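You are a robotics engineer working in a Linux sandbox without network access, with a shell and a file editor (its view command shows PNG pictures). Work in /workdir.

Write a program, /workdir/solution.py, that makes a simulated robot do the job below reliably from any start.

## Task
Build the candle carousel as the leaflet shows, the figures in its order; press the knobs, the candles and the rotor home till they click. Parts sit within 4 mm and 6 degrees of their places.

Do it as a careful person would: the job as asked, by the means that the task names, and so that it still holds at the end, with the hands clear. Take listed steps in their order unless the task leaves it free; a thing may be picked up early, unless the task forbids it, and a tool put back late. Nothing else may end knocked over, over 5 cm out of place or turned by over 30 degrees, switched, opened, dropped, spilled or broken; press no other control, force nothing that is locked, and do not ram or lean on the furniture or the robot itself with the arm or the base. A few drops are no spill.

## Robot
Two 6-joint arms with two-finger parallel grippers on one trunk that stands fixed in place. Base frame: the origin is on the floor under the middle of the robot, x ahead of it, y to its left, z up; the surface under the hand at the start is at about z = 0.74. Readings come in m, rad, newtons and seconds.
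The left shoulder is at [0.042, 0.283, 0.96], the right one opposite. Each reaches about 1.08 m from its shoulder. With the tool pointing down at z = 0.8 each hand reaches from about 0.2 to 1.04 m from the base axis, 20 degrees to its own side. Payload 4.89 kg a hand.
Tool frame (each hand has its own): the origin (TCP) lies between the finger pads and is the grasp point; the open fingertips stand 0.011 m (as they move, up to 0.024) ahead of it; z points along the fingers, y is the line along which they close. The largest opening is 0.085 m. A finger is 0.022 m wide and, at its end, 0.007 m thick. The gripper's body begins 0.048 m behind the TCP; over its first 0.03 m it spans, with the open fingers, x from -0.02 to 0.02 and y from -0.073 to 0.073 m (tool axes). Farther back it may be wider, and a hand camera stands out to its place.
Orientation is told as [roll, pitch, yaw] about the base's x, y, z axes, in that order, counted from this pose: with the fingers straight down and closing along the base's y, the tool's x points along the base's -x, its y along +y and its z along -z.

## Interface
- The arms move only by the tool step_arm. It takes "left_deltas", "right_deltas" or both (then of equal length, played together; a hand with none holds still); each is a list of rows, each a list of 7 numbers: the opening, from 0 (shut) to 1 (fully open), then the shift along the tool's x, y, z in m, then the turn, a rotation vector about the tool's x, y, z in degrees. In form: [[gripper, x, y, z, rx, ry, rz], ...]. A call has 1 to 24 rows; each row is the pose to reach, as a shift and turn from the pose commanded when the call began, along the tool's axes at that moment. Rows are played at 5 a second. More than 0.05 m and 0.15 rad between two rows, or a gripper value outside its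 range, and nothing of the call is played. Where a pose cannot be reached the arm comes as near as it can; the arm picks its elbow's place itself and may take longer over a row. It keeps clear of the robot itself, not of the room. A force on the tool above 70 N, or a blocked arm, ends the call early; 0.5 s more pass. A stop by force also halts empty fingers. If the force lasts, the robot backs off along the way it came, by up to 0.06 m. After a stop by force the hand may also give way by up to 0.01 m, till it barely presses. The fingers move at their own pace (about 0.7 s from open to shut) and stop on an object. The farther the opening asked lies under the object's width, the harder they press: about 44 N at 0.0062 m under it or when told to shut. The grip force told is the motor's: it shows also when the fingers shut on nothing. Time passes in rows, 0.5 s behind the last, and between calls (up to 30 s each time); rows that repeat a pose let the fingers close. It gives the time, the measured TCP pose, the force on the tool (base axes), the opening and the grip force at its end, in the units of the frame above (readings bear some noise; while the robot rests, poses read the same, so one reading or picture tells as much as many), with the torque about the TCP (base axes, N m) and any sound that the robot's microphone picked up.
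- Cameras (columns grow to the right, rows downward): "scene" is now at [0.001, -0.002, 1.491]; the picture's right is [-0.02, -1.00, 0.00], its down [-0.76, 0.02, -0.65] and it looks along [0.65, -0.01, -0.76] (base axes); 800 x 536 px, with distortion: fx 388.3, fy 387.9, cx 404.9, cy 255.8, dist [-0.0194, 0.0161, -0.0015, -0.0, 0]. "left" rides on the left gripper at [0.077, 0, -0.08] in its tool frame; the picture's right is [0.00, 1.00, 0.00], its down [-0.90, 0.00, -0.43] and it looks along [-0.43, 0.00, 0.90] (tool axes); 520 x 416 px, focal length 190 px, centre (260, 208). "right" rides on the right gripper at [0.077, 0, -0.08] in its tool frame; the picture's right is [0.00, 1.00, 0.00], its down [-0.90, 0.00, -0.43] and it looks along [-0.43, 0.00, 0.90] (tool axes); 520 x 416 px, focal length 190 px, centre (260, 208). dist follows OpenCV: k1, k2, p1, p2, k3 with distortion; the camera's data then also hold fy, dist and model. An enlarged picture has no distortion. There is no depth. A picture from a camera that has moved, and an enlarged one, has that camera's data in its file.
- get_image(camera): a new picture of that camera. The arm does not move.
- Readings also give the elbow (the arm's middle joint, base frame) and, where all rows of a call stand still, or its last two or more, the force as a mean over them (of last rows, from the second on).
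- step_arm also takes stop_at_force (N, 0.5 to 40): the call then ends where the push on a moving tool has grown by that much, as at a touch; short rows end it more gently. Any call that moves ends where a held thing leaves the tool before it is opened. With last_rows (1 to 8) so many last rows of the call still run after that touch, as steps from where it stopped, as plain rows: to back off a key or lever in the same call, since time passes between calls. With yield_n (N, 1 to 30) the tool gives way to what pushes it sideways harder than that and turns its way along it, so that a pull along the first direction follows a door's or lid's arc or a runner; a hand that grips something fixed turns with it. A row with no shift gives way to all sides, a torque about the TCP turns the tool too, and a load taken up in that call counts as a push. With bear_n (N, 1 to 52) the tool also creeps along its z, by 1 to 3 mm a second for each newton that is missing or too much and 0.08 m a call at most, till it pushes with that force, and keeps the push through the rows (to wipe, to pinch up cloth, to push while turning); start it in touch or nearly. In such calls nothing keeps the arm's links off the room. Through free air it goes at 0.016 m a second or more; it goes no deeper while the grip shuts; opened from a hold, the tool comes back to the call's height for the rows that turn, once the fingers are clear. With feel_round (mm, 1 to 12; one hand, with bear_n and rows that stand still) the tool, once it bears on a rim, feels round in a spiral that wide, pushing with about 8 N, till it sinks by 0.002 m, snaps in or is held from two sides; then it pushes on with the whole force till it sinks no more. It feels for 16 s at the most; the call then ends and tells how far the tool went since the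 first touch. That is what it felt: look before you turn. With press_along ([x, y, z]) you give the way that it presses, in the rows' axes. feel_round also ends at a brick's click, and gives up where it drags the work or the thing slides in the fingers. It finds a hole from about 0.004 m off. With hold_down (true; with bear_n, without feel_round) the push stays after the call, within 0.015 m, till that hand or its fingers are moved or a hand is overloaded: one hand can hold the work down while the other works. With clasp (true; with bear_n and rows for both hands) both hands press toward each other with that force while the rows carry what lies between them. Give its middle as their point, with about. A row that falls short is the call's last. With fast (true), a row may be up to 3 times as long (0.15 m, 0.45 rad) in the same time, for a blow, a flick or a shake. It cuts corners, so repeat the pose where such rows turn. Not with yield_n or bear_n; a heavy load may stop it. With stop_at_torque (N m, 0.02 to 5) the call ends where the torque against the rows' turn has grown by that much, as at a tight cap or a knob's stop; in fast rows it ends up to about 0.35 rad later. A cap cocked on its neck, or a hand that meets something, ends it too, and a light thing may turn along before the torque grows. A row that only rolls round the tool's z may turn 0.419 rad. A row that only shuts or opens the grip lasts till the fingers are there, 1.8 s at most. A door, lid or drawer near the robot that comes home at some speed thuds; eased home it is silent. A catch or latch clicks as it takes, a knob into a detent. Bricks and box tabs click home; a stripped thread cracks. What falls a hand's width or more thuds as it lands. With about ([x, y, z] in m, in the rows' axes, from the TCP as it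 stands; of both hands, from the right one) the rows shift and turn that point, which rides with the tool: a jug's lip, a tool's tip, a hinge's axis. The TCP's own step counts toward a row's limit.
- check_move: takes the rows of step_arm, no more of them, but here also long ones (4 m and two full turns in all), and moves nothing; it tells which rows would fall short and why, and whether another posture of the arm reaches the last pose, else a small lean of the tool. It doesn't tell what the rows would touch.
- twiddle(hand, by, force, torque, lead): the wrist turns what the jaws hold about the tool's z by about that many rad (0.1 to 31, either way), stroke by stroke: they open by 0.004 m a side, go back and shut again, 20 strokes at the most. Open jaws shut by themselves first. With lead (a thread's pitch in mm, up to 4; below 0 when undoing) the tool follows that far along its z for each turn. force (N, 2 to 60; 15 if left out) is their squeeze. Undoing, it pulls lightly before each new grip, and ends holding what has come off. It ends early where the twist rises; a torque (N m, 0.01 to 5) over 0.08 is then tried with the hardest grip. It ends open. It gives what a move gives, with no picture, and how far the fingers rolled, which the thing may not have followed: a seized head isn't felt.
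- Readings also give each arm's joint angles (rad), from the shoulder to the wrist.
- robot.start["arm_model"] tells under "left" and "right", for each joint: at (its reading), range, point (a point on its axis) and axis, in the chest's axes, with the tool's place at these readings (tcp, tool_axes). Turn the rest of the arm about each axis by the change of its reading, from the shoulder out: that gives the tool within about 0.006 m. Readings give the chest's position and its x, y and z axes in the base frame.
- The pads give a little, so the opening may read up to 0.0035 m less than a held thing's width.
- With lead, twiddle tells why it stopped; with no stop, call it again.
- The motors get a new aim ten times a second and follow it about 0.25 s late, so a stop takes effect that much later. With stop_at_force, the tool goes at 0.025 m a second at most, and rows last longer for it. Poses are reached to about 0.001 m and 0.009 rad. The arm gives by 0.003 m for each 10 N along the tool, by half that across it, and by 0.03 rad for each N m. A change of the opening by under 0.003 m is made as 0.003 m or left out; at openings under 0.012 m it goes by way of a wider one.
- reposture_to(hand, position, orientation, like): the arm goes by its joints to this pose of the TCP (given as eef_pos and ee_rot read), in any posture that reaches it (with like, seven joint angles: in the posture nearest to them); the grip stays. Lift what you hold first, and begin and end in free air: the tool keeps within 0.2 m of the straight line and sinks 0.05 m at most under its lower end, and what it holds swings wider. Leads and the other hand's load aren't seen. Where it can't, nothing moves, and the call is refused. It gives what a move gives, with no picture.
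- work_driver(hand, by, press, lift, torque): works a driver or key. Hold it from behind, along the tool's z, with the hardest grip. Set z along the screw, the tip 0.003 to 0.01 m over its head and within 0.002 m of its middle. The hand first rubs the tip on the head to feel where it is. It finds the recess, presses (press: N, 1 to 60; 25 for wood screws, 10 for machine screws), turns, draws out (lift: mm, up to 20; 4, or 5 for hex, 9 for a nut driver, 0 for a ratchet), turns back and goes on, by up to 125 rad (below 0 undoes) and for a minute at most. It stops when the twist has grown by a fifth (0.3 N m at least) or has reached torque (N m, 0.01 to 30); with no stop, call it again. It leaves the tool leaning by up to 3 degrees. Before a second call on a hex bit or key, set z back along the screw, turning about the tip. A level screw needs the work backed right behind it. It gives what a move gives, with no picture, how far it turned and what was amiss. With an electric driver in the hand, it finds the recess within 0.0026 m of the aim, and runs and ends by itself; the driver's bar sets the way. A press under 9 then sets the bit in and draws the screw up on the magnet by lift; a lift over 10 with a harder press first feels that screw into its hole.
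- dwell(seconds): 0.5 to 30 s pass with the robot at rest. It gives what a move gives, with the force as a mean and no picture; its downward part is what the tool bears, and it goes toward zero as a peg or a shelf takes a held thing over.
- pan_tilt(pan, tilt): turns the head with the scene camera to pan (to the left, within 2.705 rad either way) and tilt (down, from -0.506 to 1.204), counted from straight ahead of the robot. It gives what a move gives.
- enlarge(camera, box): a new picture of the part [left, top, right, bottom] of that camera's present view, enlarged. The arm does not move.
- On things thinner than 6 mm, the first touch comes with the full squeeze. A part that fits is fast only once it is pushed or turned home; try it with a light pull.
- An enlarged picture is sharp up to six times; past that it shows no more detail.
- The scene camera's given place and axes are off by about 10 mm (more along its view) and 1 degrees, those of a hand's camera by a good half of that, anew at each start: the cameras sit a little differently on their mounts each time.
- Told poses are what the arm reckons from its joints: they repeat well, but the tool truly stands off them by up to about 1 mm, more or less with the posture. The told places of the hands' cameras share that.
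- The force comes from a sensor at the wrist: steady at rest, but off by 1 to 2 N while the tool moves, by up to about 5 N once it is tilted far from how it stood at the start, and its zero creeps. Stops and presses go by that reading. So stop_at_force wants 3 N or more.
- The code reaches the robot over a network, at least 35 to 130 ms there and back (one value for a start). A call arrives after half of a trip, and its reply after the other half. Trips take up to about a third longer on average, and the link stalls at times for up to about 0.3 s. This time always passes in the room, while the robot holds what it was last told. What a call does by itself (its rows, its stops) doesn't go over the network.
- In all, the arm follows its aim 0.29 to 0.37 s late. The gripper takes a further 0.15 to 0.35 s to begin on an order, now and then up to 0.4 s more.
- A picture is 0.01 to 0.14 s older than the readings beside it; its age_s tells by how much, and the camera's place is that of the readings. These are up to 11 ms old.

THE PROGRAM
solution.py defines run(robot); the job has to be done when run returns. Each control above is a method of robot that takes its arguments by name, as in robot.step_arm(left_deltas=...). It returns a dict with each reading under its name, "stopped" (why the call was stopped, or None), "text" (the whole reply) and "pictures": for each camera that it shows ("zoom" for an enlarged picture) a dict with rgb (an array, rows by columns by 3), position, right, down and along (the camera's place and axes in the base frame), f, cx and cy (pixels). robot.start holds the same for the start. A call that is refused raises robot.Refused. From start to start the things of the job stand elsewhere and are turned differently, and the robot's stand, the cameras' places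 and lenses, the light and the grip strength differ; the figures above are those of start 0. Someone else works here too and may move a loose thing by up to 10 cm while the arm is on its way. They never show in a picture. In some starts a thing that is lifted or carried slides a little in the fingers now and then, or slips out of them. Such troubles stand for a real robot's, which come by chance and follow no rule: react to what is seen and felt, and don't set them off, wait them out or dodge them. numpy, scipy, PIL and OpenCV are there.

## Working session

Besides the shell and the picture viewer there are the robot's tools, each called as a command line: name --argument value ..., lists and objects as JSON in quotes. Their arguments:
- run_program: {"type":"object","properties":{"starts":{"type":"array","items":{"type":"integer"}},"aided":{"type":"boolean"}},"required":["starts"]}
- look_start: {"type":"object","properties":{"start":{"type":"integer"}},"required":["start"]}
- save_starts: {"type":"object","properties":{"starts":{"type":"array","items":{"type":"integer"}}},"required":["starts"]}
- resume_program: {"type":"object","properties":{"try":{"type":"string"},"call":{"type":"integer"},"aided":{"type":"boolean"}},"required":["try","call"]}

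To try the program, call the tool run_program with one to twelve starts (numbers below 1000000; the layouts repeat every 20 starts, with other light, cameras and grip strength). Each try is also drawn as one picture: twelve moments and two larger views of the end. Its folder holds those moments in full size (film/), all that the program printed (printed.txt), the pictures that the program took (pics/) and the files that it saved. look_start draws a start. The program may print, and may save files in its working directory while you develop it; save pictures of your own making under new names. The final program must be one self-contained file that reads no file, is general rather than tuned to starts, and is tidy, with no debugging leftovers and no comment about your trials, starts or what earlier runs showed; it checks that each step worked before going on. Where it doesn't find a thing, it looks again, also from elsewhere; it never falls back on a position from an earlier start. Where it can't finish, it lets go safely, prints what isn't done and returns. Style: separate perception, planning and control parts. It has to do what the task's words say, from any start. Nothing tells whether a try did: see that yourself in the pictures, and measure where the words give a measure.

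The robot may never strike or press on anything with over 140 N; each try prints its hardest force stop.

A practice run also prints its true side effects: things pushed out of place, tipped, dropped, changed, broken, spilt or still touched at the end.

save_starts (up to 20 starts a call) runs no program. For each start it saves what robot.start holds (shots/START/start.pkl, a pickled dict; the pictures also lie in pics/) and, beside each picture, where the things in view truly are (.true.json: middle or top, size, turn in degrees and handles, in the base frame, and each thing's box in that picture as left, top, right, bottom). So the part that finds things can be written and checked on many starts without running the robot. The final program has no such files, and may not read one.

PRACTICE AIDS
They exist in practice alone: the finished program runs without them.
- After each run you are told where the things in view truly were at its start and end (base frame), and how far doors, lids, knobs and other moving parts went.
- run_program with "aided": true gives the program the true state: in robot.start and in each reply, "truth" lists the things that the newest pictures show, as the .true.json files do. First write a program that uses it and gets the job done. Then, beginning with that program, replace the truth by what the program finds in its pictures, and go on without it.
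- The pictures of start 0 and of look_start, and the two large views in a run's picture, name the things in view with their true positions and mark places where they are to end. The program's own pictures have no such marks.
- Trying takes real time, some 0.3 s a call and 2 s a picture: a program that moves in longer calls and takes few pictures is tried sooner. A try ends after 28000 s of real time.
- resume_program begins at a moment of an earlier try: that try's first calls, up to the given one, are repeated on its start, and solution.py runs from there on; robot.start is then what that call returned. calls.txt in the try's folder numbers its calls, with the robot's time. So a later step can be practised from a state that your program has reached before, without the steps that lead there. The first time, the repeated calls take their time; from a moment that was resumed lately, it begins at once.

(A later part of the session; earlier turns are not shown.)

```bash
cd /workdir; cat src/scene.py; cat src/search.py
```

```text
from fallen import *
# ======================================================================================
# Perception, part 4: keeping track of the build, the loose parts and what a hand holds.
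# ======================================================================================

SEEN, MISSING = 0.5, 0.35


def drift(kind, first, second):
    """How far a thing's ends (and its rim, unless it is round) lie apart in two poses."""
    ends = np.array([0 * UP, kind.height * UP] + [(kind.radius, 0, 0)] * bool(kind.symmetry))
    return np.linalg.norm(transform(first, ends) - transform(second, ends), axis=1).max()


def is_in_view(thing, views, others):
    return sum(len(view.outline(thing.kind, thing.pose, others)[0]) for view in views) >= 25


def measure_resting(part, views, others):
    """Measures a loose part from close by; a tall one may lean, and one that lies may be propped up."""
    pose, kind = part.pose, part.kind
    if kind is KNOB and lies(pose):
        starts = [nudged(pose, turns(pose, part.middle, UP * yaw)[0]) for yaw in np.arange(8) * np.pi / 4]
        part = max((sharpen(Thing(kind, start), views, 6 * MM, others) for start in starts), key=lambda seen: seen.quality)
    else:
        part = sharpen(part, views, 6 * MM, others)
    level = unit(np.cross(part.pose[:3, 2], UP)) if lies(pose) else None
    leans = [level * DEG] if lies(pose) else np.eye(3)[:2] * (0.5 * DEG if kind in (SPINDLE, POST, CANDLE) else 0.05 * DEG)
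    return fit(part, views, np.vstack([table_freedom(part, MM), turns(part.pose, part.middle, *leans)]), others=others)


def measure_seated(part, views, others, proud, sway):
    """Measures a built part, which may be turned and, if `proud`, not be down; a tall one's top may be `sway` off."""
    kind, pose, foot = part.kind, part.pose, part.pose[:3, 3]
    x, y, z = pose[:3, :3].T
    if kind in (SPINDLE, POST):
        swing = 2 * MM / kind.height
        sweeps = [(row, round(sway / (2 * MM))) for row in turns(pose, foot, x * swing, y * swing)]
        pose = best_aligned(kind, pose_grid(pose, *sweeps), views, 2 * MM, others, pull=3)[1]
    else:
        sweeps = zip(shifts(x * MM, y * MM, z * MM), (2, 2, 12 * proud))
        pose = best_aligned(kind, pose_grid(pose, *sweeps), views, MM, others, pull=3)[1]
    lean = {TURNTABLE: 2.0, BEARING: 0.1}.get(kind, 1.0) * DEG
    freedom = np.vstack([shifts(x * 0.5 * MM, y * 0.5 * MM, z * (0.5 if proud else 0.05) * MM),
                         turns(pose, pose[:3, 3], x * lean, y * lean, z * (3 if kind.symmetry else 0.01) * DEG)])
    return fit(Thing(kind, pose), views, freedom, slack=2.5 * MM, others=others)


def measure_tipped(turntable, place, views, others):
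    """Measures the turntable, which tips and turns at the lightest touch, most exactly at the peg at this place."""
    pose = turntable.pose
    pivot, outward = transform(pose, -UP * 12 * MM), unit(pose[:3, :3] @ (place * (1, 1, 0)))
    onward = np.cross(pose[:3, 2], outward)
    ways = np.vstack([turns(pose, pivot, onward * 0.7 * DEG, outward * 0.8 * DEG), shifts(outward * MM, onward * MM)])
    start = best_aligned(TURNTABLE, pose_grid(pose, *zip(ways, (10, 4, 2, 1))), views, 0.7 * MM, others, pull=10)[1]
    freedom = np.vstack([ways * [[5], [4], [1], [1]], shifts(UP * 0.3 * MM), turns(pose, pivot, pose[:3, 2] * 2 * DEG)])
    seen = fit(turntable, views, freedom, start, MM, others)
    peg = seen.pose @ upright(place)
    start = best_aligned(PEG, pose_grid(peg, (shifts(onward * 0.5 * MM)[0], 10)), views, 0.5 * MM, others, pull=10)[1]
    found = fit(Thing(PEG, peg), views, shifts(onward * 3 * MM, outward * 0.3 * MM, UP * 0.2 * MM), start, MM, others)
    if found.quality > SEEN:
        yaw = (found.pose - peg)[:3, 3] @ onward / np.hypot(*place[:2])
        seen.pose = seen.pose @ upright((0, 0, 0), yaw)
        seen.pose[:3, 3] += found.pose[:3, 3] - transform(seen.pose, place)
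    return seen


def settled_in_hand(part, grasp_point):
    """A part's pose in the tool's frame once the pads have turned it flush and centred it."""
    closing = part.pose[1, :3]
    if part.kind is CROSSBAR:
        flush = np.array([0, np.sign(closing[1]), 0])
    else:
        flush = unit(closing * ((0, 0, 1) if abs(closing[2]) > 0.7 else (1, 1, 0)))
    axes = part.pose[:3, :3] @ turn(np.cross(flush, closing))
    return make_pose(transform(part.pose, grasp_point) * (1, 0, 1) - axes @ grasp_point, axes)


def measure_gripped(load, view):
    """Measures a part (given in the tool's frame) that the pads have shut on, but not yet lifted."""
    part = Thing(load.kind, view.tool @ load.pose)
    x, y, z, pivot = view.tool[:3].T
    spin = 4 * DEG if part.kind.wheel else 0.2 * DEG
    freedom = np.vstack([shifts(np.cross(y, UP) * 0.5 * MM, y * 0.3 * MM, z * 0.3 * MM, UP * 0.2 * MM),
                         turns(part.pose, pivot, y * 0.2 * DEG, np.cross(y, UP) * 0.2 * DEG),
                         turns(part.pose, part.middle, UP * spin)])
    seen = fit(part, [view], freedom, slack=2 * MM)
    return Thing(load.kind, inverse(view.tool) @ seen.pose, seen.quality)


def measure_held(load, view):
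    """Measures a carried part (given in the tool's frame), which may have slid and swung between the pads."""
    part, (x, y, z, pivot) = Thing(load.kind, view.tool @ load.pose), view.tool[:3].T
    pivot = pivot + 12 * MM * z

    def refined(start, play):
        freedom = np.vstack([shifts(x * play, y * 0.1 * MM, z * play),
                             turns(start, pivot, x * 0.2 * DEG, y * play / 0.03, z * 0.2 * DEG)])
        return fit(part, [view], freedom, start)

    swing = np.clip(1.2 * MM / np.linalg.norm(part.cloud - pivot, axis=1).max(), 0.5 * DEG, 3 * DEG)
    sweeps = zip(np.vstack([shifts(x * MM, z * MM), turns(part.pose, pivot, y * swing)]), (8, 12, 8))
    still = refined(part.pose, 0.25 * MM)
    slid = refined(best_aligned(part.kind, pose_grid(part.pose, *sweeps), [view], 1.2 * MM, pull=5)[1], 2 * MM)
    seen = slid if slid.quality > still.quality + 0.15 else still
    if load.kind is CROSSBAR:
        seen = fit(seen, [view], turns(seen.pose, pivot, y * 2 * DEG))
    return Thing(load.kind, inverse(view.tool) @ seen.pose, seen.quality)


class Scene:
    """What is known of the table: the base, the parts built onto it (by step), the loose parts and the rest."""

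    def __init__(self, base):
        self.base, self.floor = base, base.pose[2, 3]
        self.built, self.pressed, self.loose = {}, {}, []
        self.rack, self.stands = None, []
        self.clutter = self.places = np.zeros((0, 3))

    @property
    def open_steps(self):
        return [step for step in LEAFLET if step not in self.built or step.clicks and step not in self.pressed]

    @property
    def racked(self):
        return [part for part in self.loose if self.rack and not lies(part.pose)
                and RACK.hull.distance(transform(inverse(self.rack.pose), part.pose[:3, 3])) < 0]

    @property
    def things(self):
        return [self.base, *self.built.values(), *self.loose, *self.stands, *([self.rack] if self.rack else [])]

    @property
    def build_cloud(self):
        return np.vstack([thing.cloud for thing in (self.base, *self.built.values())])

    @property
    def wanted(self):
        """The kinds of the parts that are still to be built in, but whose place is not known."""
        known = Counter(part.kind for part in self.loose)
        return list((Counter(step.kind for step in LEAFLET if step not in self.built) - known).elements())

    def near(self, point, reach, *besides):
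        return [thing for thing in self.things if thing not in besides
                and np.linalg.norm((thing.middle - point)[:2]) < reach + thing.kind.radius]

    def obstacles(self, *besides, sway=True):
        things = [thing for thing in self.things if thing not in besides]
        if sway and SPINDLE_STEP in self.built and CROSSBAR_STEP not in self.built:
            things.append(Thing(SWAY, self.seat(SPINDLE_STEP)))
        if all(step in self.built for step in FIGURE_STEPS):
            things.append(Thing(ROUND, self.built[TURNTABLE_STEP].pose))
        return cKDTree(np.vstack([self.clutter, *(thing.cloud for thing in things)]))

    # ---- the build

    def seat(self, step):
        """Where a step's part belongs, given how its host stands."""
        host = self.built[step.host] if step.host else self.base
        seat = host.pose @ upright(np.array(step.place) * MM)
        return make_pose(seat[:3, 3], self.base.pose[:3, :3]) if step is SPINDLE_STEP else seat

    def move(self, host, pose):
        """Moves the base (host None) or a built part, with all that it carries."""
        thing = self.built[host] if host else self.base
        change = pose @ inverse(thing.pose)
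        thing.pose = pose
        for step, part in self.built.items():
            if step.host is host:
                self.move(step, change @ part.pose)

    def undo(self, host):
        """Strikes a step, and those that rest on it, from the built ones."""
        for step in [step for step in self.built if step.host is host]:
            self.undo(step)
        self.pressed.pop(host, None)
        return self.built.pop(host)

    def measure_base(self, views):
        """Measures the base anew; tells whether it was found, or None if the views do not show its place."""
        views = [view for view in views if view.shows(view.project(self.base.cloud)).mean() > 0.5]
        if not views:
            return None
        seen = sharpen(self.base, views, 4 * MM, self.near(self.base.middle, 0.15, self.base))
        if seen.quality > SEEN:
            self.move(None, seen.pose)
        return bool(seen.quality > SEEN)

    def measure_built(self, step, views, proud=False):
        """Measures a built part anew; tells whether it was found, or None if the views leave that open."""
        part, sway = self.built[step], (28 if step is SPINDLE_STEP else 8 if proud else 2) * MM
        others = self.near(self.base.middle, 0.15, part)
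        if step is SPINDLE_STEP and CROSSBAR_STEP in self.built:
            self.move(step, self.seat(step))
            sway = 2 * MM
        if not is_in_view(part, views, others):
            return None
        if part.kind.wheel:
            self.move(step, self.turned(step, views, others))
        seen = measure_seated(part, views, others, proud, sway)
        if seen.quality > SEEN:
            self.move(step, seen.pose)
        return True if seen.quality > SEEN else False if seen.quality < MISSING else None

    def measure_peg(self, step, views):
        """Measures the turntable for a figure's step; gives how high that peg is tipped, or None if it is not seen."""
        turntable, place = self.built[TURNTABLE_STEP], np.array(step.place) * MM
        seen = measure_tipped(turntable, place, views, self.near(turntable.middle, 0.15, turntable))
        if seen.quality < MISSING:
            return None
        self.move(TURNTABLE_STEP, seen.pose)
        return seen.pose[2, :2] @ place[:2]

    def turned(self, step, views, others):
        """The turntable's or the rotor's pose after it may have turned by itself; figures tell by how much."""
        part = self.built[step]
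        figures = [figure for figure in self.built if figure.host is step]
        if not figures:
            return nearest_turn(Thing(part.kind, aligned(part.kind, part.pose, views, 3 * MM, others, False)), part.pose)
        poses = np.array([part.pose @ upright((0, 0, 0), yaw) for yaw in np.arange(0, 360, 2) * DEG])
        scores = sum(colour_scores(figure.kind, poses @ upright(np.array(figure.place) * MM), views) for figure in figures)
        return poses[ndimage.gaussian_filter1d(scores, 3, mode="wrap").argmax()]

    def is_home(self, step):
        """Whether a built part is down on its seat and stands straight on it."""
        error = inverse(self.seat(step)) @ self.built[step].pose
        return np.hypot(*error[:2, 3]) < 3 * MM and abs(error[2, 3]) < 2.5 * MM and lean_of(error) < 7 * DEG

    def review_build(self, views):
        """Measures the whole build anew; parts that are not home count as loose, or as lost if they are not seen."""
        if self.measure_base(views) is False:
            base = find_part(BASE, views, self.floor, [False], others=self.stands, tries=2)
            if base:
                self.move(None, nearest_turn(base, self.base.pose))
        for step in LEAFLET:
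            found = self.measure_built(step, views, proud=True) if step in self.built else None
            if found and self.is_home(step):
                self.settle(step)
            elif found is False or found and not self.pressed.get(step):
                part = self.undo(step)
                self.loose += [part] * found

    def settle(self, step):
        """Takes a part that is home to be exactly as high as its seat."""
        seat, pose = self.seat(step), self.built[step].pose
        self.move(step, shifted(pose, -seat[:3, 2] * (inverse(seat) @ pose)[2, 3]))

    # ---- the table

    @staticmethod
    def mask(views, things):
        for view, thing in itertools.product(views, things):
            view.mask(thing.kind.solids, thing.pose)

    def take_stock(self, views):
        """Brings everything on the table up to date, from views that cover it."""
        grid, on_table = table_top(views, self.floor)
        self.stands = find_stands(views, grid, on_table)
        self.mask(views, [self.base, *self.built.values(), *self.stands])
        self.find_rack(views)
        self.loose = [part for part in self.loose if part.quality and part in self.racked or self.is_still_there(part, views)]
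        self.mask(views, self.things)
        for kind in sorted(self.wanted, key=lambda kind: -kind.radius):
            self.add(find_part(kind, views, self.floor, [kind is KNOB], others=self.stands), views)
        self.places = grid[::4, ::4][ndimage.binary_erosion(on_table, iterations=24)[::4, ::4]]
        clutter = find_clutter(views, grid, on_table)
        known = cKDTree(np.vstack([thing.cloud[:, :2] for thing in (self.base, *self.built.values(), *self.loose)]))
        self.clutter = clutter[known.query(clutter[:, :2])[0] > 10 * MM]

    def is_still_there(self, thing, views):
        return sharpen(thing, views, 3 * MM, self.near(thing.middle, 0.2, thing)).quality > 0.6

    def find_rack(self, views):
        if self.rack and self.is_still_there(self.rack, views):
            return
        rack = find_part(RACK, views, self.floor, [False], others=self.stands, tries=2)
        if rack and self.rack:
            for part in self.racked:
                part.pose = rack.pose @ inverse(self.rack.pose) @ part.pose
        elif rack:
            self.loose += [Thing(kind, rack.pose @ upright(np.r_[place, RACK_FLOOR] * MM))
                           for kind in (SPINDLE, POST, CANDLE) for place in RACK_PLACES[kind.name]]
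        self.rack = rack or self.rack

    def add(self, part, views):
        if part:
            self.loose.append(part)
            self.mask(views, [part])
from vision import *
# ======================================================================================
# Perception, part 2: searching the table for things.
# ======================================================================================

TABLE_HEIGHT = 0.74
WORK_AREA = np.array([(0.2, -0.75), (1.15, 0.75)])


def table_grid(area, spacing, height):
    xs, ys = (np.arange(low, high, spacing) for low, high in area.T)
    return np.stack(np.meshgrid(xs, ys, [height], indexing="ij"), axis=-1)[:, :, 0]


def table_tone(views):
    """The commonest tone in the middle of the table."""
    grid = table_grid(np.array([(0.35, -0.45), (0.85, 0.45)]), 0.01, TABLE_HEIGHT)
    pixels = [view.project(grid) for view in views]
    tones = np.vstack([tone_of(lookup(view.rgb, at[view.shows(at)])) for view, at in zip(views, pixels)])
    tone = np.median(tones, axis=0)
    for _ in range(6):
        tone = np.median(tones[np.all(np.abs(tones - tone) < (0.4, 0.08, 0.1), axis=1)], axis=0)
    return tone


def colour_sums(name, points, views):
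    """How much of a colour the views see at each point, and how many of them see the point."""
    total, count = np.zeros((2, *points.shape[:-1]), np.float32)
    for view in views:
        pixels = view.project(points)
        seen = view.shows(pixels)
        seen[seen] = lookup(view.masked, pixels[seen]) == 0
        total[seen] += lookup(view.colour(name), pixels[seen])
        count += seen
    return total, count


def colour_scores(kind, poses, views):
    """How well the colours fit a thing of this kind at each pose: 1 at best, 0 on the bare table."""
    def share(name, points):
        world = (points * MM) @ poses[:, :3, :3].transpose(0, 2, 1) + poses[:, None, :3, 3]
        total, count = colour_sums(name, world, views)
        return total / (count + 0.06 * np.sqrt(len(views))), count > 0

    marks = np.mean([share(*mark)[0].mean(axis=1) for mark in kind.marks], axis=0)
    spill, seen = share(*kind.margins)
    return marks - spill.sum(axis=1) / np.maximum(seen.sum(axis=1), 1)


@functools.lru_cache
def lying_pose(kind):
    """How a round part lies on its side: its top toward x, its middle over the origin."""
    weight = np.average(kind.cloud[:, 2], weights=np.hypot(*kind.cloud[:, :2].T)) * UP
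    choices = [turn([0, angle * DEG, 0]) for angle in np.arange(80, 110, 0.25)]
    axes = max(choices, key=lambda axes: ((kind.cloud - weight) @ axes[2]).min())
    return make_pose(-(axes @ kind.middle) * (1, 1, 0) - UP * (kind.cloud @ axes[2]).min(), axes)


def resting_poses(kind, lying, spacing):
    """The ways in which a thing can rest with its middle over the origin."""
    if lying:
        count = int(np.clip(np.pi * kind.height / spacing, 16, 72))
        return np.array([upright((0, 0, 0), yaw) @ lying_pose(kind) for yaw in np.arange(count) * 2 * np.pi / count])
    period = 2 * np.pi / max(kind.symmetry, 1)
    count = int(period * kind.radius / spacing / 1.5) if kind.symmetry and not kind.wheel else 1
    return np.array([upright((0, 0, 0), yaw) for yaw in np.arange(count) * period / count])


def candidates(kind, lying, views, floor, area=WORK_AREA, limit=6):
    """The places where the colours look most like a thing of this kind, as (score, pose), best first."""
    spacing = np.clip(kind.radius / 10, 3 * MM, 20 * MM)
    rests = resting_poses(kind, lying, spacing)
    marks, margins = (transform(rests[0], points * MM) for _, points in (kind.marks[0], kind.margins))
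    core, rim = (points[np.hypot(*points[:, :2].T).argmin()] for points in (marks, margins))
    grid = table_grid(area, spacing, floor)
    total, count = colour_sums(kind.marks[0][0], grid + UP * core[2], views)
    inside = ndimage.maximum_filter(total / (count + 0.1), 2 * round(np.hypot(*core[:2]) / spacing) + 1)
    outside = ndimage.minimum_filter(total / (count + 0.1), 2 * round(np.hypot(*rim[:2]) / spacing) + 5)
    spots = grid[inside - outside > 0.3]
    if not len(spots):
        return []
    poses = np.tile(rests, (len(spots), 1, 1, 1))
    poses[:, :, :3, 3] += spots[:, None]
    poses = poses.reshape(-1, 4, 4)
    scores = np.concatenate([colour_scores(kind, chunk, views) for chunk in np.array_split(poses, len(poses) // 4000 + 1)])
    middles, found = poses[:, :3, :3] @ kind.middle + poses[:, :3, 3], []
    while len(found) < limit and scores.max() > 0.1:
        best = scores.argmax()
        found.append((scores[best], poses[best]))
        scores[np.linalg.norm(middles - middles[best], axis=1) < max(kind.radius, kind.height / 2 * lying, 15 * MM)] = 0
    return found


def lies(pose):
    return lean_of(pose) > 45 * DEG


def aligned(kind, pose, views, reach, others=(), turn_known=True):
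    """The pose slid over the table by up to `reach`, and turned, till its outline lies on edges."""
    step, middle = reach / 3, transform(pose, kind.middle)
    slides = [(row, 3) for row in shifts((step, 0, 0), (0, step, 0))]
    if not (kind.symmetry or lies(pose)):
        return best_aligned(kind, pose_grid(pose, *slides), views, step, others)[1]
    swing = min(step / max(kind.radius, kind.height / 2), 8 * DEG)
    sweep = (turns(pose, middle, UP * swing)[0], 3)
    pose = best_aligned(kind, pose_grid(pose, *slides, sweep), views, step, others)[1]
    if kind.wheel and not turn_known:
        sweep = (np.r_[0, 0, 0, UP * 2.5 * DEG], 4)
        starts = [pose @ upright((0, 0, 0), yaw) for yaw in np.arange(0, 2 * np.pi / kind.symmetry, 22.5 * DEG)]
        slides = [(row / 2, 1) for row, _ in slides]
        pose = max((best_aligned(kind, pose_grid(start, *slides, sweep), views, step, others) for start in starts),
                   key=lambda found: found[0])[1]
    return pose


def table_freedom(thing, reach):
    """How a thing that rests on a level surface may be off."""
    freedom = shifts((reach, 0, 0), (0, reach, 0), (0, 0, 1.2 * MM))
    if thing.kind.symmetry or lies(thing.pose):
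        freedom = np.vstack([freedom, turns(thing.pose, thing.middle, UP * 10 * DEG)])
    return freedom


def sharpen(thing, views, reach, others=(), turn_known=True):
    """Measures a resting thing that is within `reach` of where it is thought to be."""
    start = Thing(thing.kind, aligned(thing.kind, thing.pose, views, reach, others, turn_known))
    return fit(start, views, table_freedom(start, reach), slack=reach / 2, others=others)


def nearest_turn(thing, pose):
    """Of the poses in which a thing looks the same, the one that is turned most like this pose."""
    yaw = heading((inverse(thing.pose) @ pose)[:3, 0])
    return thing.pose @ upright((0, 0, 0), yaw - wrap(yaw, 2 * np.pi / thing.kind.symmetry))


def find_base(cameras, views):
    """Finds the base and uses it to correct the cameras' mounts."""
    for camera in cameras:
        camera.table_tone = table_tone([view for view in views if view.camera is camera])
    for _, rough in candidates(BASE, False, views, TABLE_HEIGHT, limit=3):
        sightings = []
        for camera in cameras:
            own = [view for view in views if view.camera is camera]
            camera.correction = np.eye(4)
            base = Thing(BASE, aligned(BASE, rough, own, 18 * MM, turn_known=False))
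            for slack in (12 * MM, 4 * MM):
                base = calibrate(own, base, slack, 0.3 * MM)
            sightings += [(view, base) for view in own if view.shows(view.project(base.middle))]
        for _, seen in sightings:
            seen.pose = nearest_turn(seen, base.pose)
        base = calibrate(views, base, 3 * MM, 0.3 * MM, sightings)
        if base.quality > 0.7:
            return base
    return None


def recalibrate(views, base):
    """Corrects a camera's mount anew, from close views of the base."""
    sightings = []
    for view in views:
        sweeps = [(row, 4) for row in shifts(*np.eye(3) * 3 * MM)]
        start = Thing(BASE, best_aligned(BASE, pose_grid(base.pose, *sweeps), [view], 3 * MM)[1])
        seen = fit(start, [view], np.diag([0.005] * 3 + [0.02] * 3), slack=3 * MM)
        if seen.quality > 0.7:
            sightings.append((view, seen))
    return calibrate(views, base, 2 * MM, 2 * MM, sightings)


def table_top(views, floor):
    """A grid over the table's plane, and which of its points are on the table."""
    grid = table_grid(WORK_AREA + [(-0.1, -0.25), (0.1, 0.25)], 5 * MM, floor)
    total, count = colour_sums("table", grid, views)
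    labels, _ = ndimage.label(ndimage.binary_opening(total > 0.6 * count + 0.1, iterations=2))
    bare = labels == np.bincount(labels[labels > 0]).argmax()
    hull = cv2.convexHull(cv2.findNonZero(bare.astype(np.uint8)))
    return grid, cv2.fillConvexPoly(np.zeros(bare.shape, np.uint8), hull, 1) > 0


def find_stands(views, grid, on_table):
    """The leaflet stands: oblongs of paper on the table, with a sheet that leans one way or the other."""
    total, count = colour_sums("paper", grid, views)
    paper = ndimage.binary_opening(ndimage.binary_fill_holes((total > 0.6 * count) & on_table), np.ones((9, 9)))
    found, stands = [], []
    for contour in cv2.findContours(paper.astype(np.uint8), cv2.RETR_EXTERNAL, cv2.CHAIN_APPROX_NONE)[0]:
        columns, rows = cv2.approxPolyDP(contour, 2.5, True)[:, 0].T
        corners = grid[rows, columns]
        for start, end in zip(corners, np.roll(corners, 1, axis=0)):
            if np.linalg.norm(end - start) < 0.15:
                continue
            for corner, other, side in itertools.product((start, end), (start, end), (-1, 1)):
                along = unit(other - corner)
                middle = corner + STAND_PLATE.half[1] * along + STAND_PLATE.half[0] * side * np.cross(UP, along)
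                pose = upright(middle, heading(along) + np.pi / 2)
                covered = STAND_PLATE.distance(transform(inverse(pose), grid[::3, ::3])) < 1 * MM
                if along.any() and covered.any() and paper[::3, ::3][covered].mean() > 0.6:
                    found += [sharpen(Thing(STAND, pose @ upright((0, 0, 0), half)), views, 15 * MM)
                              for half in (0, np.pi)]
    for stand in sorted(found, key=lambda stand: -stand.quality):
        if stand.quality > 0.65 and all(np.linalg.norm(stand.middle - other.middle) > 0.4 for other in stands):
            stands.append(stand)
    return stands


def find_part(kind, views, floor, postures, area=WORK_AREA, others=(), tries=3):
    """The likeliest thing of this kind that rests on the table in one of the postures (lying or not)."""
    found = []
    for lying in postures:
        for _, rough in candidates(kind, lying, views, floor, area, tries):
            ends = (0, np.pi) if lying else (0,)
            middle = make_pose(transform(rough, kind.middle))
            for yaw in ends:
                pose = middle @ upright((0, 0, 0), yaw) @ inverse(middle) @ rough
                thing = sharpen(Thing(kind, pose), views, max(6 * MM, kind.radius / 7), others, turn_known=False)
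                found.append((likeness(thing, views), thing))
    score, thing = max(found, key=lambda pair: pair[0], default=(0, None))
    return thing if score > 0.25 else None


def likeness(thing, views):
    return thing.quality * colour_scores(thing.kind, thing.pose[None], views)[0]


def find_clutter(views, grid, on_table):
    """Points that fill whatever else stands on the table: no view sees the table's colour through them."""
    total, count = colour_sums("table", grid + UP * 3 * MM, views)
    covered = ndimage.binary_opening((total < 0.35 * count) & ndimage.binary_erosion(on_table, iterations=3))
    layer, points = grid[::2, ::2][covered[::2, ::2]] + UP * 3 * MM, [np.zeros((0, 3))]
    for _ in range(20):
        points.append(layer)
        layer = layer + UP * 15 * MM
        total, count = colour_sums("table", layer, views)
        layer = layer[total < 0.35 * count]
    return np.vstack([*points, *(each + UP * 12 * MM for each in points)])
```

```bash
cd /workdir; cat src/planner.py
```

```text
from kinematics import *
# ======================================================================================
# Planning, part 2: free room and routes.
# ======================================================================================

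LINK_RADIUS = 0.045
WRIST_RADIUS, WRIST_START, WRIST_END = 0.039, -0.096, -0.2
SIGHT_LINE = np.linspace((0.077, 0, -0.08), (0.02, 0, -0.005), 10)
TOUCHING = 0.5 * MM
TRAVEL_ROOM = 12 * MM
DETOURS = ((0.6, 0.1, 1.08), (0.5, 0.25, 1.15), (0.6, 0.1, 1.22), (0.7, 0.3, 1.15))


def rows_along(corners, stride, swing=0.13):
    """Poses from the first corner through the others, at most `stride` m and `swing` rad apart."""
    poses = []
    for start, end in zip(corners, corners[1:]):
        step = inverse(start) @ end
        count = int(max(np.linalg.norm(step[:3, 3]) / stride, np.linalg.norm(turn_vector(step[:3, :3])) / swing)) + 1
        poses += [between(start, end, (k + 1) / count) for k in range(count)]
    return poses


def at_height(pose, height):
    return shifted(pose, UP * (height - pose[2, 3]))


def hand_angles(tool):
    return Rotation.from_matrix(tool[:3, :3] @ tool_axes(0)).as_euler("ZXY")


def righted(tool):
    """A pose somewhat higher, with the fingers straight down."""
    return make_pose(tool[:3, 3] + UP * 0.06, tool_axes(hand_angles(tool)[0]))


def glides(start, end):
    """Straight ways between two tool poses, with the hand turning the short and the long way round."""
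    first, last = hand_angles(start), hand_angles(end)
    short = wrap(last - first)
    for change in (short, short - (np.copysign(2 * np.pi, short[0]), 0, 0)):
        count = int(max(np.linalg.norm((end - start)[:3, 3]) / 0.035, np.linalg.norm(change) / 0.125)) + 1
        yield [make_pose((start + share * (end - start))[:3, 3],
                         Rotation.from_euler("ZXY", first + share * change).as_matrix() @ tool_axes(0))
               for share in np.linspace(0, 1, count + 1)]


class Room:
    """The free room for one arm with a given opening and load (a thing in the tool's frame)."""

    def __init__(self, obstacles, floor, kinematics, opening, load=None):
        self.obstacles, self.floor, self.kinematics = obstacles, floor, kinematics
        blocks, extras = zip(*hand_blocks(round(opening, 3)))
        self.middles, self.halves = np.array([(block.middle, block.half) for block in blocks]).transpose(1, 0, 2)
        self.vertices = np.array([block.vertices for block in blocks])
        self.extras = np.array([*extras, 4 * MM, 15 * MM])
        self.load = None if load is None else load.cloud[::len(load.cloud) // 200 + 1]

    def gaps(self, tool, links, reaching_down):
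        """How far each piece of the hand, the wrist and the arm stays from everything else.

        Fingers that are `reaching_down` may end close over the table or over a thing.
        """
        near = self.obstacles.query_ball_point(transform(tool, (0, 0, -0.085)), 0.15)
        points = np.vstack([self.obstacles.data[near], UP * 9])
        local = transform(inverse(tool), points)
        soles = transform(tool, self.vertices)[..., 2].min(axis=1)
        excess = np.maximum(np.abs(local[:, None] - self.middles) - self.halves, 0)
        distances = np.sqrt(np.einsum("ijk,ijk->ij", excess, excess))
        finger = (self.extras[:-2] == 0) & reaching_down
        distances[finger & (points[:, 2:] < soles - TOUCHING)] = 1
        hand = np.minimum(distances.min(axis=0), np.where(finger, 1, soles - self.floor))
        wrist = np.hypot(np.maximum(np.hypot(*local[:, :2].T) - WRIST_RADIUS, 0),
                         local[:, 2] - np.clip(local[:, 2], WRIST_END, WRIST_START)).min()
        arm = min(self.obstacles.query(links, distance_upper_bound=0.1)[0].min(), links[:, 2].min() - self.floor)
        return np.r_[hand, wrist, arm - LINK_RADIUS]

    def is_blind(self, tool):
        """Whether something stands between the camera and the fingers."""
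        return self.obstacles.query(transform(tool, SIGHT_LINE), distance_upper_bound=9 * MM)[0].min() < np.inf

    def crowding(self, tool):
        """A cost that grows as the arm comes close to things; infinite if it touches or cannot reach."""
        posture = self.kinematics.posture(tool)
        if posture is None:
            return np.inf
        gaps = self.gaps(tool, posture[1], True)
        if gaps.min() < TOUCHING:
            return np.inf
        return np.exp((self.extras - gaps) / (3 * MM)).sum() + 1.5 * self.is_blind(tool)

    def is_roomy(self, tool):
        """Whether the arm and its load stay well clear of everything."""
        posture = self.kinematics.posture(tool)
        if posture is None:
            return False
        if self.load is not None:
            load = transform(tool, self.load)
            gap = min(self.obstacles.query(load, distance_upper_bound=0.05)[0].min(), load[:, 2].min() - self.floor)
            if gap < 1.5 * TRAVEL_ROOM:
                return False
        return np.all(self.gaps(tool, posture[1], False) > TRAVEL_ROOM + self.extras)

    def lookouts(self, tool, rise):
        """The lowest roomy pose at least `rise` over this one, and two beside it for a look from both sides."""
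        for height in tool[2, 3] + rise + np.arange(0, 0.3, 0.015):
            top = at_height(tool, height)
            if self.is_roomy(top):
                for sides in ((-1, 1), (-2, 0), (2, 0)):
                    poses = [shifted(top, side * 0.035 * tool[:3, 1]) for side in sides]
                    if all(self.is_roomy(between(top, pose, share)) for pose in poses for share in (0.5, 1)):
                        return top, poses
        return None

    def tops(self, tool):
        """The roomy poses that are reached by going straight up from this one, which may be among things."""
        shaft = (shifted(tool, UP * rise) for rise in np.arange(0, 0.4, 0.012))
        shaft = itertools.dropwhile(lambda pose: not self.is_roomy(pose), shaft)
        shaft = itertools.takewhile(lambda pose: self.crowding(pose) < np.inf, shaft)
        return list(filter(self.is_roomy, list(shaft)[::3]))

    def glide(self, starts, ends):
        """The lowest straight and roomy way from one of the starts to one of the ends, or None.

        It lingers at both ends, so that the arm cuts no corner.
        """
        for start, end in sorted(itertools.product(starts, ends), key=lambda pair: pair[0][2, 3] + pair[1][2, 3]):
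            for poses in glides(start, end):
                postures = [self.kinematics.posture(pose) for pose in poses]
                if None in postures or np.abs(np.diff([joints for joints, _ in postures], axis=0)).max() > 0.6:
                    continue
                if all(map(self.is_roomy, poses)):
                    return [start, start, *poses, end, end]
        return None

    def route(self, start, goal):
        """Poses that lead up from the start, across and down to the goal, if need be by detours; or None."""
        exits, entries = self.tops(start), self.tops(goal)
        if not (exits and entries):
            return None
        stations = [exits, [righted(exits[0])], [righted(entries[0])], entries]
        stations += [[make_pose((x, self.kinematics.side * y, z), tool_axes(0))] for x, y, z in DETOURS]
        detours = range(4, len(stations))
        leg = functools.cache(lambda first, second: self.glide(stations[first], stations[second]))
        for vias in ((), (1,), (2,), (1, 2), *((k,) for k in detours), *((1, k, 2) for k in detours)):
            pairs = list(zip((0, *vias), (*vias, 3)))
            if all(leg(*pair) for pair in pairs):
                return [*(pose for pair in pairs for pose in leg(*pair)), goal]
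        return None


# ======================================================================================
# Planning, part 3: how to hold a part so that it can be both taken and put in.
# ======================================================================================

GRASP_PLAY = 10 * MM
RELEASE_PLAY = 7 * MM
TIP_ROOM = 1.5 * MM
LOOK_RISE = 0.06
SPINS = np.arange(0, 360, 15) * DEG
HANDY_AREA = np.array([(0.38, -0.4), (0.74, 0.4)])


@dataclass
class Grip:
    """Where a part is held: its width there and the height of the pads' lowest corner on it (mm).

    tilts: the angles (degrees) that the fingers may make with its axis when it stands.
    """
    width: float
    sole: float
    tilts: tuple = (0, 15, 30, -15)

    def tool_pose(self, tilt, inset=None):
        """The tool's pose in the part's frame; the part's axis passes `inset` mm inside that corner."""
        inset = np.interp(abs(tilt), (0, 15, 40), (11, 6, 4)) if inset is None else inset
        axes, side = tool_axes(0, tilt * DEG), np.copysign(1, tilt)
        corner = np.array([-side * inset, 0, self.sole]) * MM
        return make_pose(corner - axes @ (side * 11 * MM, 0, finger_reach(self.width * MM)), axes)


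FIGURE_GRIP = Grip(24, 2, (0, 15, 25, 35, 45, -15, -30))
GRIPS = {BEARING: Grip(20, 8), SPINDLE: Grip(6, 130), TURNTABLE: Grip(17.5, 7.5, (35, 42, 50)),
         GNOME: FIGURE_GRIP, SNOWMAN: FIGURE_GRIP, FIR: FIGURE_GRIP, POST: Grip(16.5, 88),
         CROSSBAR: Grip(24, 2, (0, 15, -15)), KNOB: Grip(18, 2), CANDLE: Grip(14, 34), ROTOR: Grip(16, 24, (0, 15, -15))}


@dataclass(eq=False)
class Grasp:
    """The tool's pose in a part's frame as the fingers shut (`pick`) and once they have it (`hold`)."""
    pick: np.ndarray
    hold: np.ndarray
    width: float
    cost: float


def off_the_table(part, tool, width):
    """A tool pose in the part's frame, drawn back till the open fingers clear the table; and by how much."""
    corners = np.vstack([block.vertices for block, extra in hand_blocks(width + GRASP_PLAY) if not extra])
    world = part.pose @ tool
    sunk = part.cloud[:, 2].min() + TIP_ROOM - transform(world, corners)[:, 2].min()
    back = max(sunk, 0) / max(-world[2, 2], 1e-3)
    return tool @ make_pose(-back * UP), back


def standing_grasps(part):
    """From any side. An upright hand is liked, with the camera on the side that sees the work."""
    grip = GRIPS[part.kind]
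    for tilt, spin in itertools.product(grip.tilts, SPINS):
        hold = upright((0, 0, 0), spin) @ grip.tool_pose(tilt)
        yield Grasp(hold, hold, grip.width * MM, 0.4 * (tilt < 0) + 0.006 * abs(tilt))


def bar_grasps(part):
    """Across the middle of the bar; if the hand leans aside, the bar tips flush with the pads."""
    grip = GRIPS[part.kind]
    for tilt, spin, roll in itertools.product(grip.tilts, (0, np.pi), (0, -4, 4, -8, 8)):
        tipped = make_pose(axes=turn([roll * DEG, 0, 0]))
        pick, _ = off_the_table(part, tipped @ upright((0, 0, 0), spin) @ grip.tool_pose(tilt), grip.width * MM)
        yield Grasp(pick, inverse(tipped) @ pick, grip.width * MM, 0.4 * (tilt < 0) + 0.01 * abs(tilt) + 0.15 * abs(roll))


def lying_grasps(part):
    """Across a part that lies on its side, with the fingers as deep as the table lets them."""
    grip = GRIPS[part.kind]
    for tilt, side, roll in itertools.product((90, 80, 70, 60, 45), (1, -1), (0, -8, 8, -15, 15)):
        tool = grip.tool_pose(side * tilt, 22 * np.cos(tilt * DEG) - (grip.width / 2 - TIP_ROOM / MM))
        hold, back = off_the_table(part, upright((0, 0, 0), (90 - 90 * side + roll) * DEG) @ tool, grip.width * MM)
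        yield Grasp(hold, hold, grip.width * MM, 0.4 * (side < 0) + 0.012 * (90 - tilt) + 0.5 * back / MM)


def endwise_grasps(part):
    """A short part that lies on its side, by its two ends: good only for moving it over the table."""
    for tilt, yaw in itertools.product((0, 15, 30, -15, -30), (-np.pi / 2, np.pi / 2)):
        axes = tool_axes(heading(part.pose[:3, 2]) + yaw, tilt * DEG)
        hold, _ = off_the_table(part, inverse(part.pose) @ make_pose(part.middle, axes), part.kind.height)
        yield Grasp(hold, hold, part.kind.height, 0.5 + 0.02 * abs(tilt))


def grasps_of(part):
    if part.kind is CROSSBAR:
        return list(bar_grasps(part))
    return list(lying_grasps(part) if lies(part.pose) else standing_grasps(part))


@dataclass(eq=False)
class Transfer:
    """A way to take a part somewhere: by which arm, held how, and to which pose."""
    arm: object
    grasp: Grasp
    goal: np.ndarray
    cost: float


class TransferPlanner:
    """Weighs the ways of moving one part by how near the arm comes to things at either end."""

    def __init__(self, arms, scene, part):
        self.arms, self.scene, self.part = arms, scene, part
        self.before, self.after = scene.obstacles(), scene.obstacles(part)
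        self.close_by = scene.obstacles(part, sway=part.kind not in (TURNTABLE, CROSSBAR))
        self.known = {}

    def room(self, arm, opening, hold=None):
        """The room on the way to the part, or, given how it is held, on the way with it."""
        load = None if hold is None else Thing(self.part.kind, inverse(hold))
        return Room(self.after if load else self.before, self.scene.floor, arm.kinematics, opening, load)

    def crowding(self, arm, tool, opening):
        key = (arm, opening, (tool.round(4) + 0.0).tobytes())
            failures = sum(np.linalg.norm(offset(pose, tool) / np.repeat((0.03, 0.4), 3)) < 1 for pose in arm.failed_at)
            self.known[key] = Room(self.close_by, self.scene.floor, arm.kinematics, opening).crowding(tool) + 2 * failures

    def shaft(self, arm, tool, opening, rise, hold=None):
        """The lookout over a pose, and what the way down from there adds to the pose's crowding."""
        key = (arm, opening, (tool.round(4) + 0.0).tobytes(), rise)
            top, _ = self.room(arm, opening, hold).lookouts(tool, rise) or (None, None)
            self.known[key] = top, np.inf
            if top is not None:
                way = top[2, 3] - tool[2, 3]
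                worst = max(self.crowding(arm, shifted(tool, UP * up), opening) for up in np.arange(0, way, 0.012))
                self.known[key] = top, worst - self.crowding(arm, tool, opening) + 2 * way

    def options(self, grasps, goals):
        for arm, grasp in itertools.product(self.arms, grasps):
            pick = self.part.pose @ grasp.pick
            taking = 0 if arm.load else grasp.cost + arm.effort + self.crowding(arm, pick, grasp.width + GRASP_PLAY)
            for goal in goals if taking < np.inf else ():
                place = goal @ grasp.hold
                swing = np.arccos(np.clip((np.sum(pick[:3, :3] * place[:3, :3]) - 1) / 2, -1, 1))
                cost = taking + self.crowding(arm, place, grasp.width + RELEASE_PLAY) + 0.12 * swing
                if cost < np.inf:
                    yield Transfer(arm, grasp, goal, cost)

    def best(self, grasps, goals, rise):
        """The best transfer with a clear route, coming in at least `rise` over one of the goals; or None."""
        best, routes_left = None, 25
        for option in sorted(self.options(grasps, goals), key=lambda option: option.cost):
            if not routes_left or best and best.cost < option.cost + 0.6:
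                break
            arm, grasp, pick = option.arm, option.grasp, self.part.pose @ option.grasp.pick
            opening = grasp.width + GRASP_PLAY
            above_pick, taking = (pick, 0) if arm.load else self.shaft(arm, pick, opening, LOOK_RISE)
            above_goal, leaving = self.shaft(arm, option.goal @ grasp.hold, grasp.width + RELEASE_PLAY, rise, grasp.hold)
            option.cost += taking + leaving
            if option.cost < (best.cost if best else np.inf):
                routes_left -= 1
                if (self.room(arm, grasp.width, grasp.hold).route(pick, above_goal)
                        and (arm.load or self.room(arm, opening).route(arm.aim, above_pick))):
                    best = option
        return best

    def grasps(self, endwise=False):
        """The grasps to choose from: just the present one if the part is in a hand."""
        arm = self.arms[0]
        if arm.load:
            return [Grasp(inverse(arm.load.pose), inverse(arm.load.pose), arm.width, 0.0)]
        endwise = endwise and lies(self.part.pose) and self.part.kind in (KNOB, BEARING)
        return grasps_of(self.part) + (list(endwise_grasps(self.part)) if endwise else [])

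    def to_seat(self, step):
        seat, period = self.scene.seat(step), {TURNTABLE: 4, CROSSBAR: 12, ROTOR: 3}.get(step.kind, 1)
        seat = seat @ upright((0, 0, 0), heading((inverse(seat) @ self.scene.base.pose)[:3, 0]))
        goals = [seat @ upright((0, 0, 0), yaw) for yaw in SPINS[::period]]
        return self.best(self.grasps(), goals, rise_for(step))

    def to_open_place(self):
        """A transfer to the place on the table that has the most room."""
        places, kind = self.scene.places, self.part.kind
        places = places[np.all((places[:, :2] > HANDY_AREA[0]) & (places[:, :2] < HANDY_AREA[1]), axis=1)]
        room = np.minimum(cKDTree(self.after.data[:, :2]).query(places[:, :2])[0], max(kind.radius, kind.height / 2) + 0.11)
        place = places[np.argmax(room - 0.05 * np.linalg.norm(places - self.part.middle, axis=1))]
        goals = [upright(place, yaw) @ rest for yaw in SPINS for rest in rests_like(self.part)]
        return self.best(self.grasps(endwise=True), goals, LOOK_RISE)

    def onto_top(self):
        """An arm, and the pose in which its shut fingertips rest on the part's top; or None."""
        top = transform(self.part.pose, UP * (self.part.kind.height + finger_reach(0)))
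        options = itertools.product(self.arms, (make_pose(top, tool_axes(yaw)) for yaw in SPINS))
        costs = [(self.crowding(arm, tool, 0) + arm.effort, arm, tool) for arm, tool in options]
        for cost, arm, tool in sorted(costs, key=lambda option: option[0]):
            if cost < np.inf and self.room(arm, 0).route(arm.aim, shifted(tool, UP * 0.02)):
                return arm, tool
        return None


def rise_for(step):
    """How high over its seat a part is brought for a look."""
    return step.depth * MM + 0.04


def rests_like(part):
    """How a part may be set down on the table, with its middle over the origin."""
    stands = lean_of(part.pose) < 45 * DEG and part.kind not in (SPINDLE, POST, CANDLE)
    if stands or part.kind.symmetry:
        return [np.eye(4)]
    spin = heading(-part.pose[2, :2])
    return [lying_pose(part.kind) @ upright((0, 0, 0), -spin)]


# ======================================================================================
# Planning, part 4: the way down onto a seat.
# ======================================================================================

CROSSBAR_DIP = 2.5 * DEG


def gates_of(scene, step):
    """Where a part meets a tip or a mouth on its way down, as (pose, its own point there); and where it ends.

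    The crossbar comes down aslant, so that it meets one post after the other.
    """
    seat, foot = scene.seat(step), np.zeros(3)
    if step.kind not in (TURNTABLE, CROSSBAR):
        return [(seat @ upright(UP * step.depth * MM), foot)], seat
    spindle = scene.built[SPINDLE_STEP]
    tip = transform(spindle.pose, UP * SPINDLE.height)
    if step.kind is TURNTABLE:
        seat = upright(spindle.pose[:3, 3] + np.array(step.place) * MM, heading(seat[:3, 0]))
        return [(make_pose(tip, seat[:3, :3]), foot), (at_height(seat, tip[2] - 0.02), foot)], seat
    first, second = (transform(scene.built[post].pose, UP * POST.height) for post in POST_STEPS)
    seat = at_height(upright((first + second) / 2, heading(first - second)), seat[2, 3])
    aslant, holes = seat[:3, :3] @ turn([0, CROSSBAR_DIP, 0]), np.c_[SOCKET_PLACES, (0, 0)] * MM
    return [(make_pose(top - aslant @ hole, aslant), hole) for top, hole in zip((tip, first, second), (foot, *holes))], seat


class HoleSearch:
    """Where to aim next, given where a hole was expected and the spots at which a part did not go in."""

    SPOTS = table_grid(np.array([(-4, -4), (4.1, 4.1)]) * MM, 0.25 * MM, 0).reshape(-1, 3)

    def __init__(self, expected):
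        self.spots = self.SPOTS + expected
        self.odds = np.exp(-np.linalg.norm(self.SPOTS, axis=1) / MM)

    def caught_from(self, spots):
        return np.exp(-(np.linalg.norm((spots[..., None, :] - self.spots)[..., :2], axis=-1) / (0.85 * MM)) ** 4)

    def rule_out(self, spot):
        self.odds *= 1 - 0.9 * self.caught_from(spot)

    def best_spot(self):
        return self.spots[np.argmax(self.caught_from(self.spots) @ self.odds)]
```

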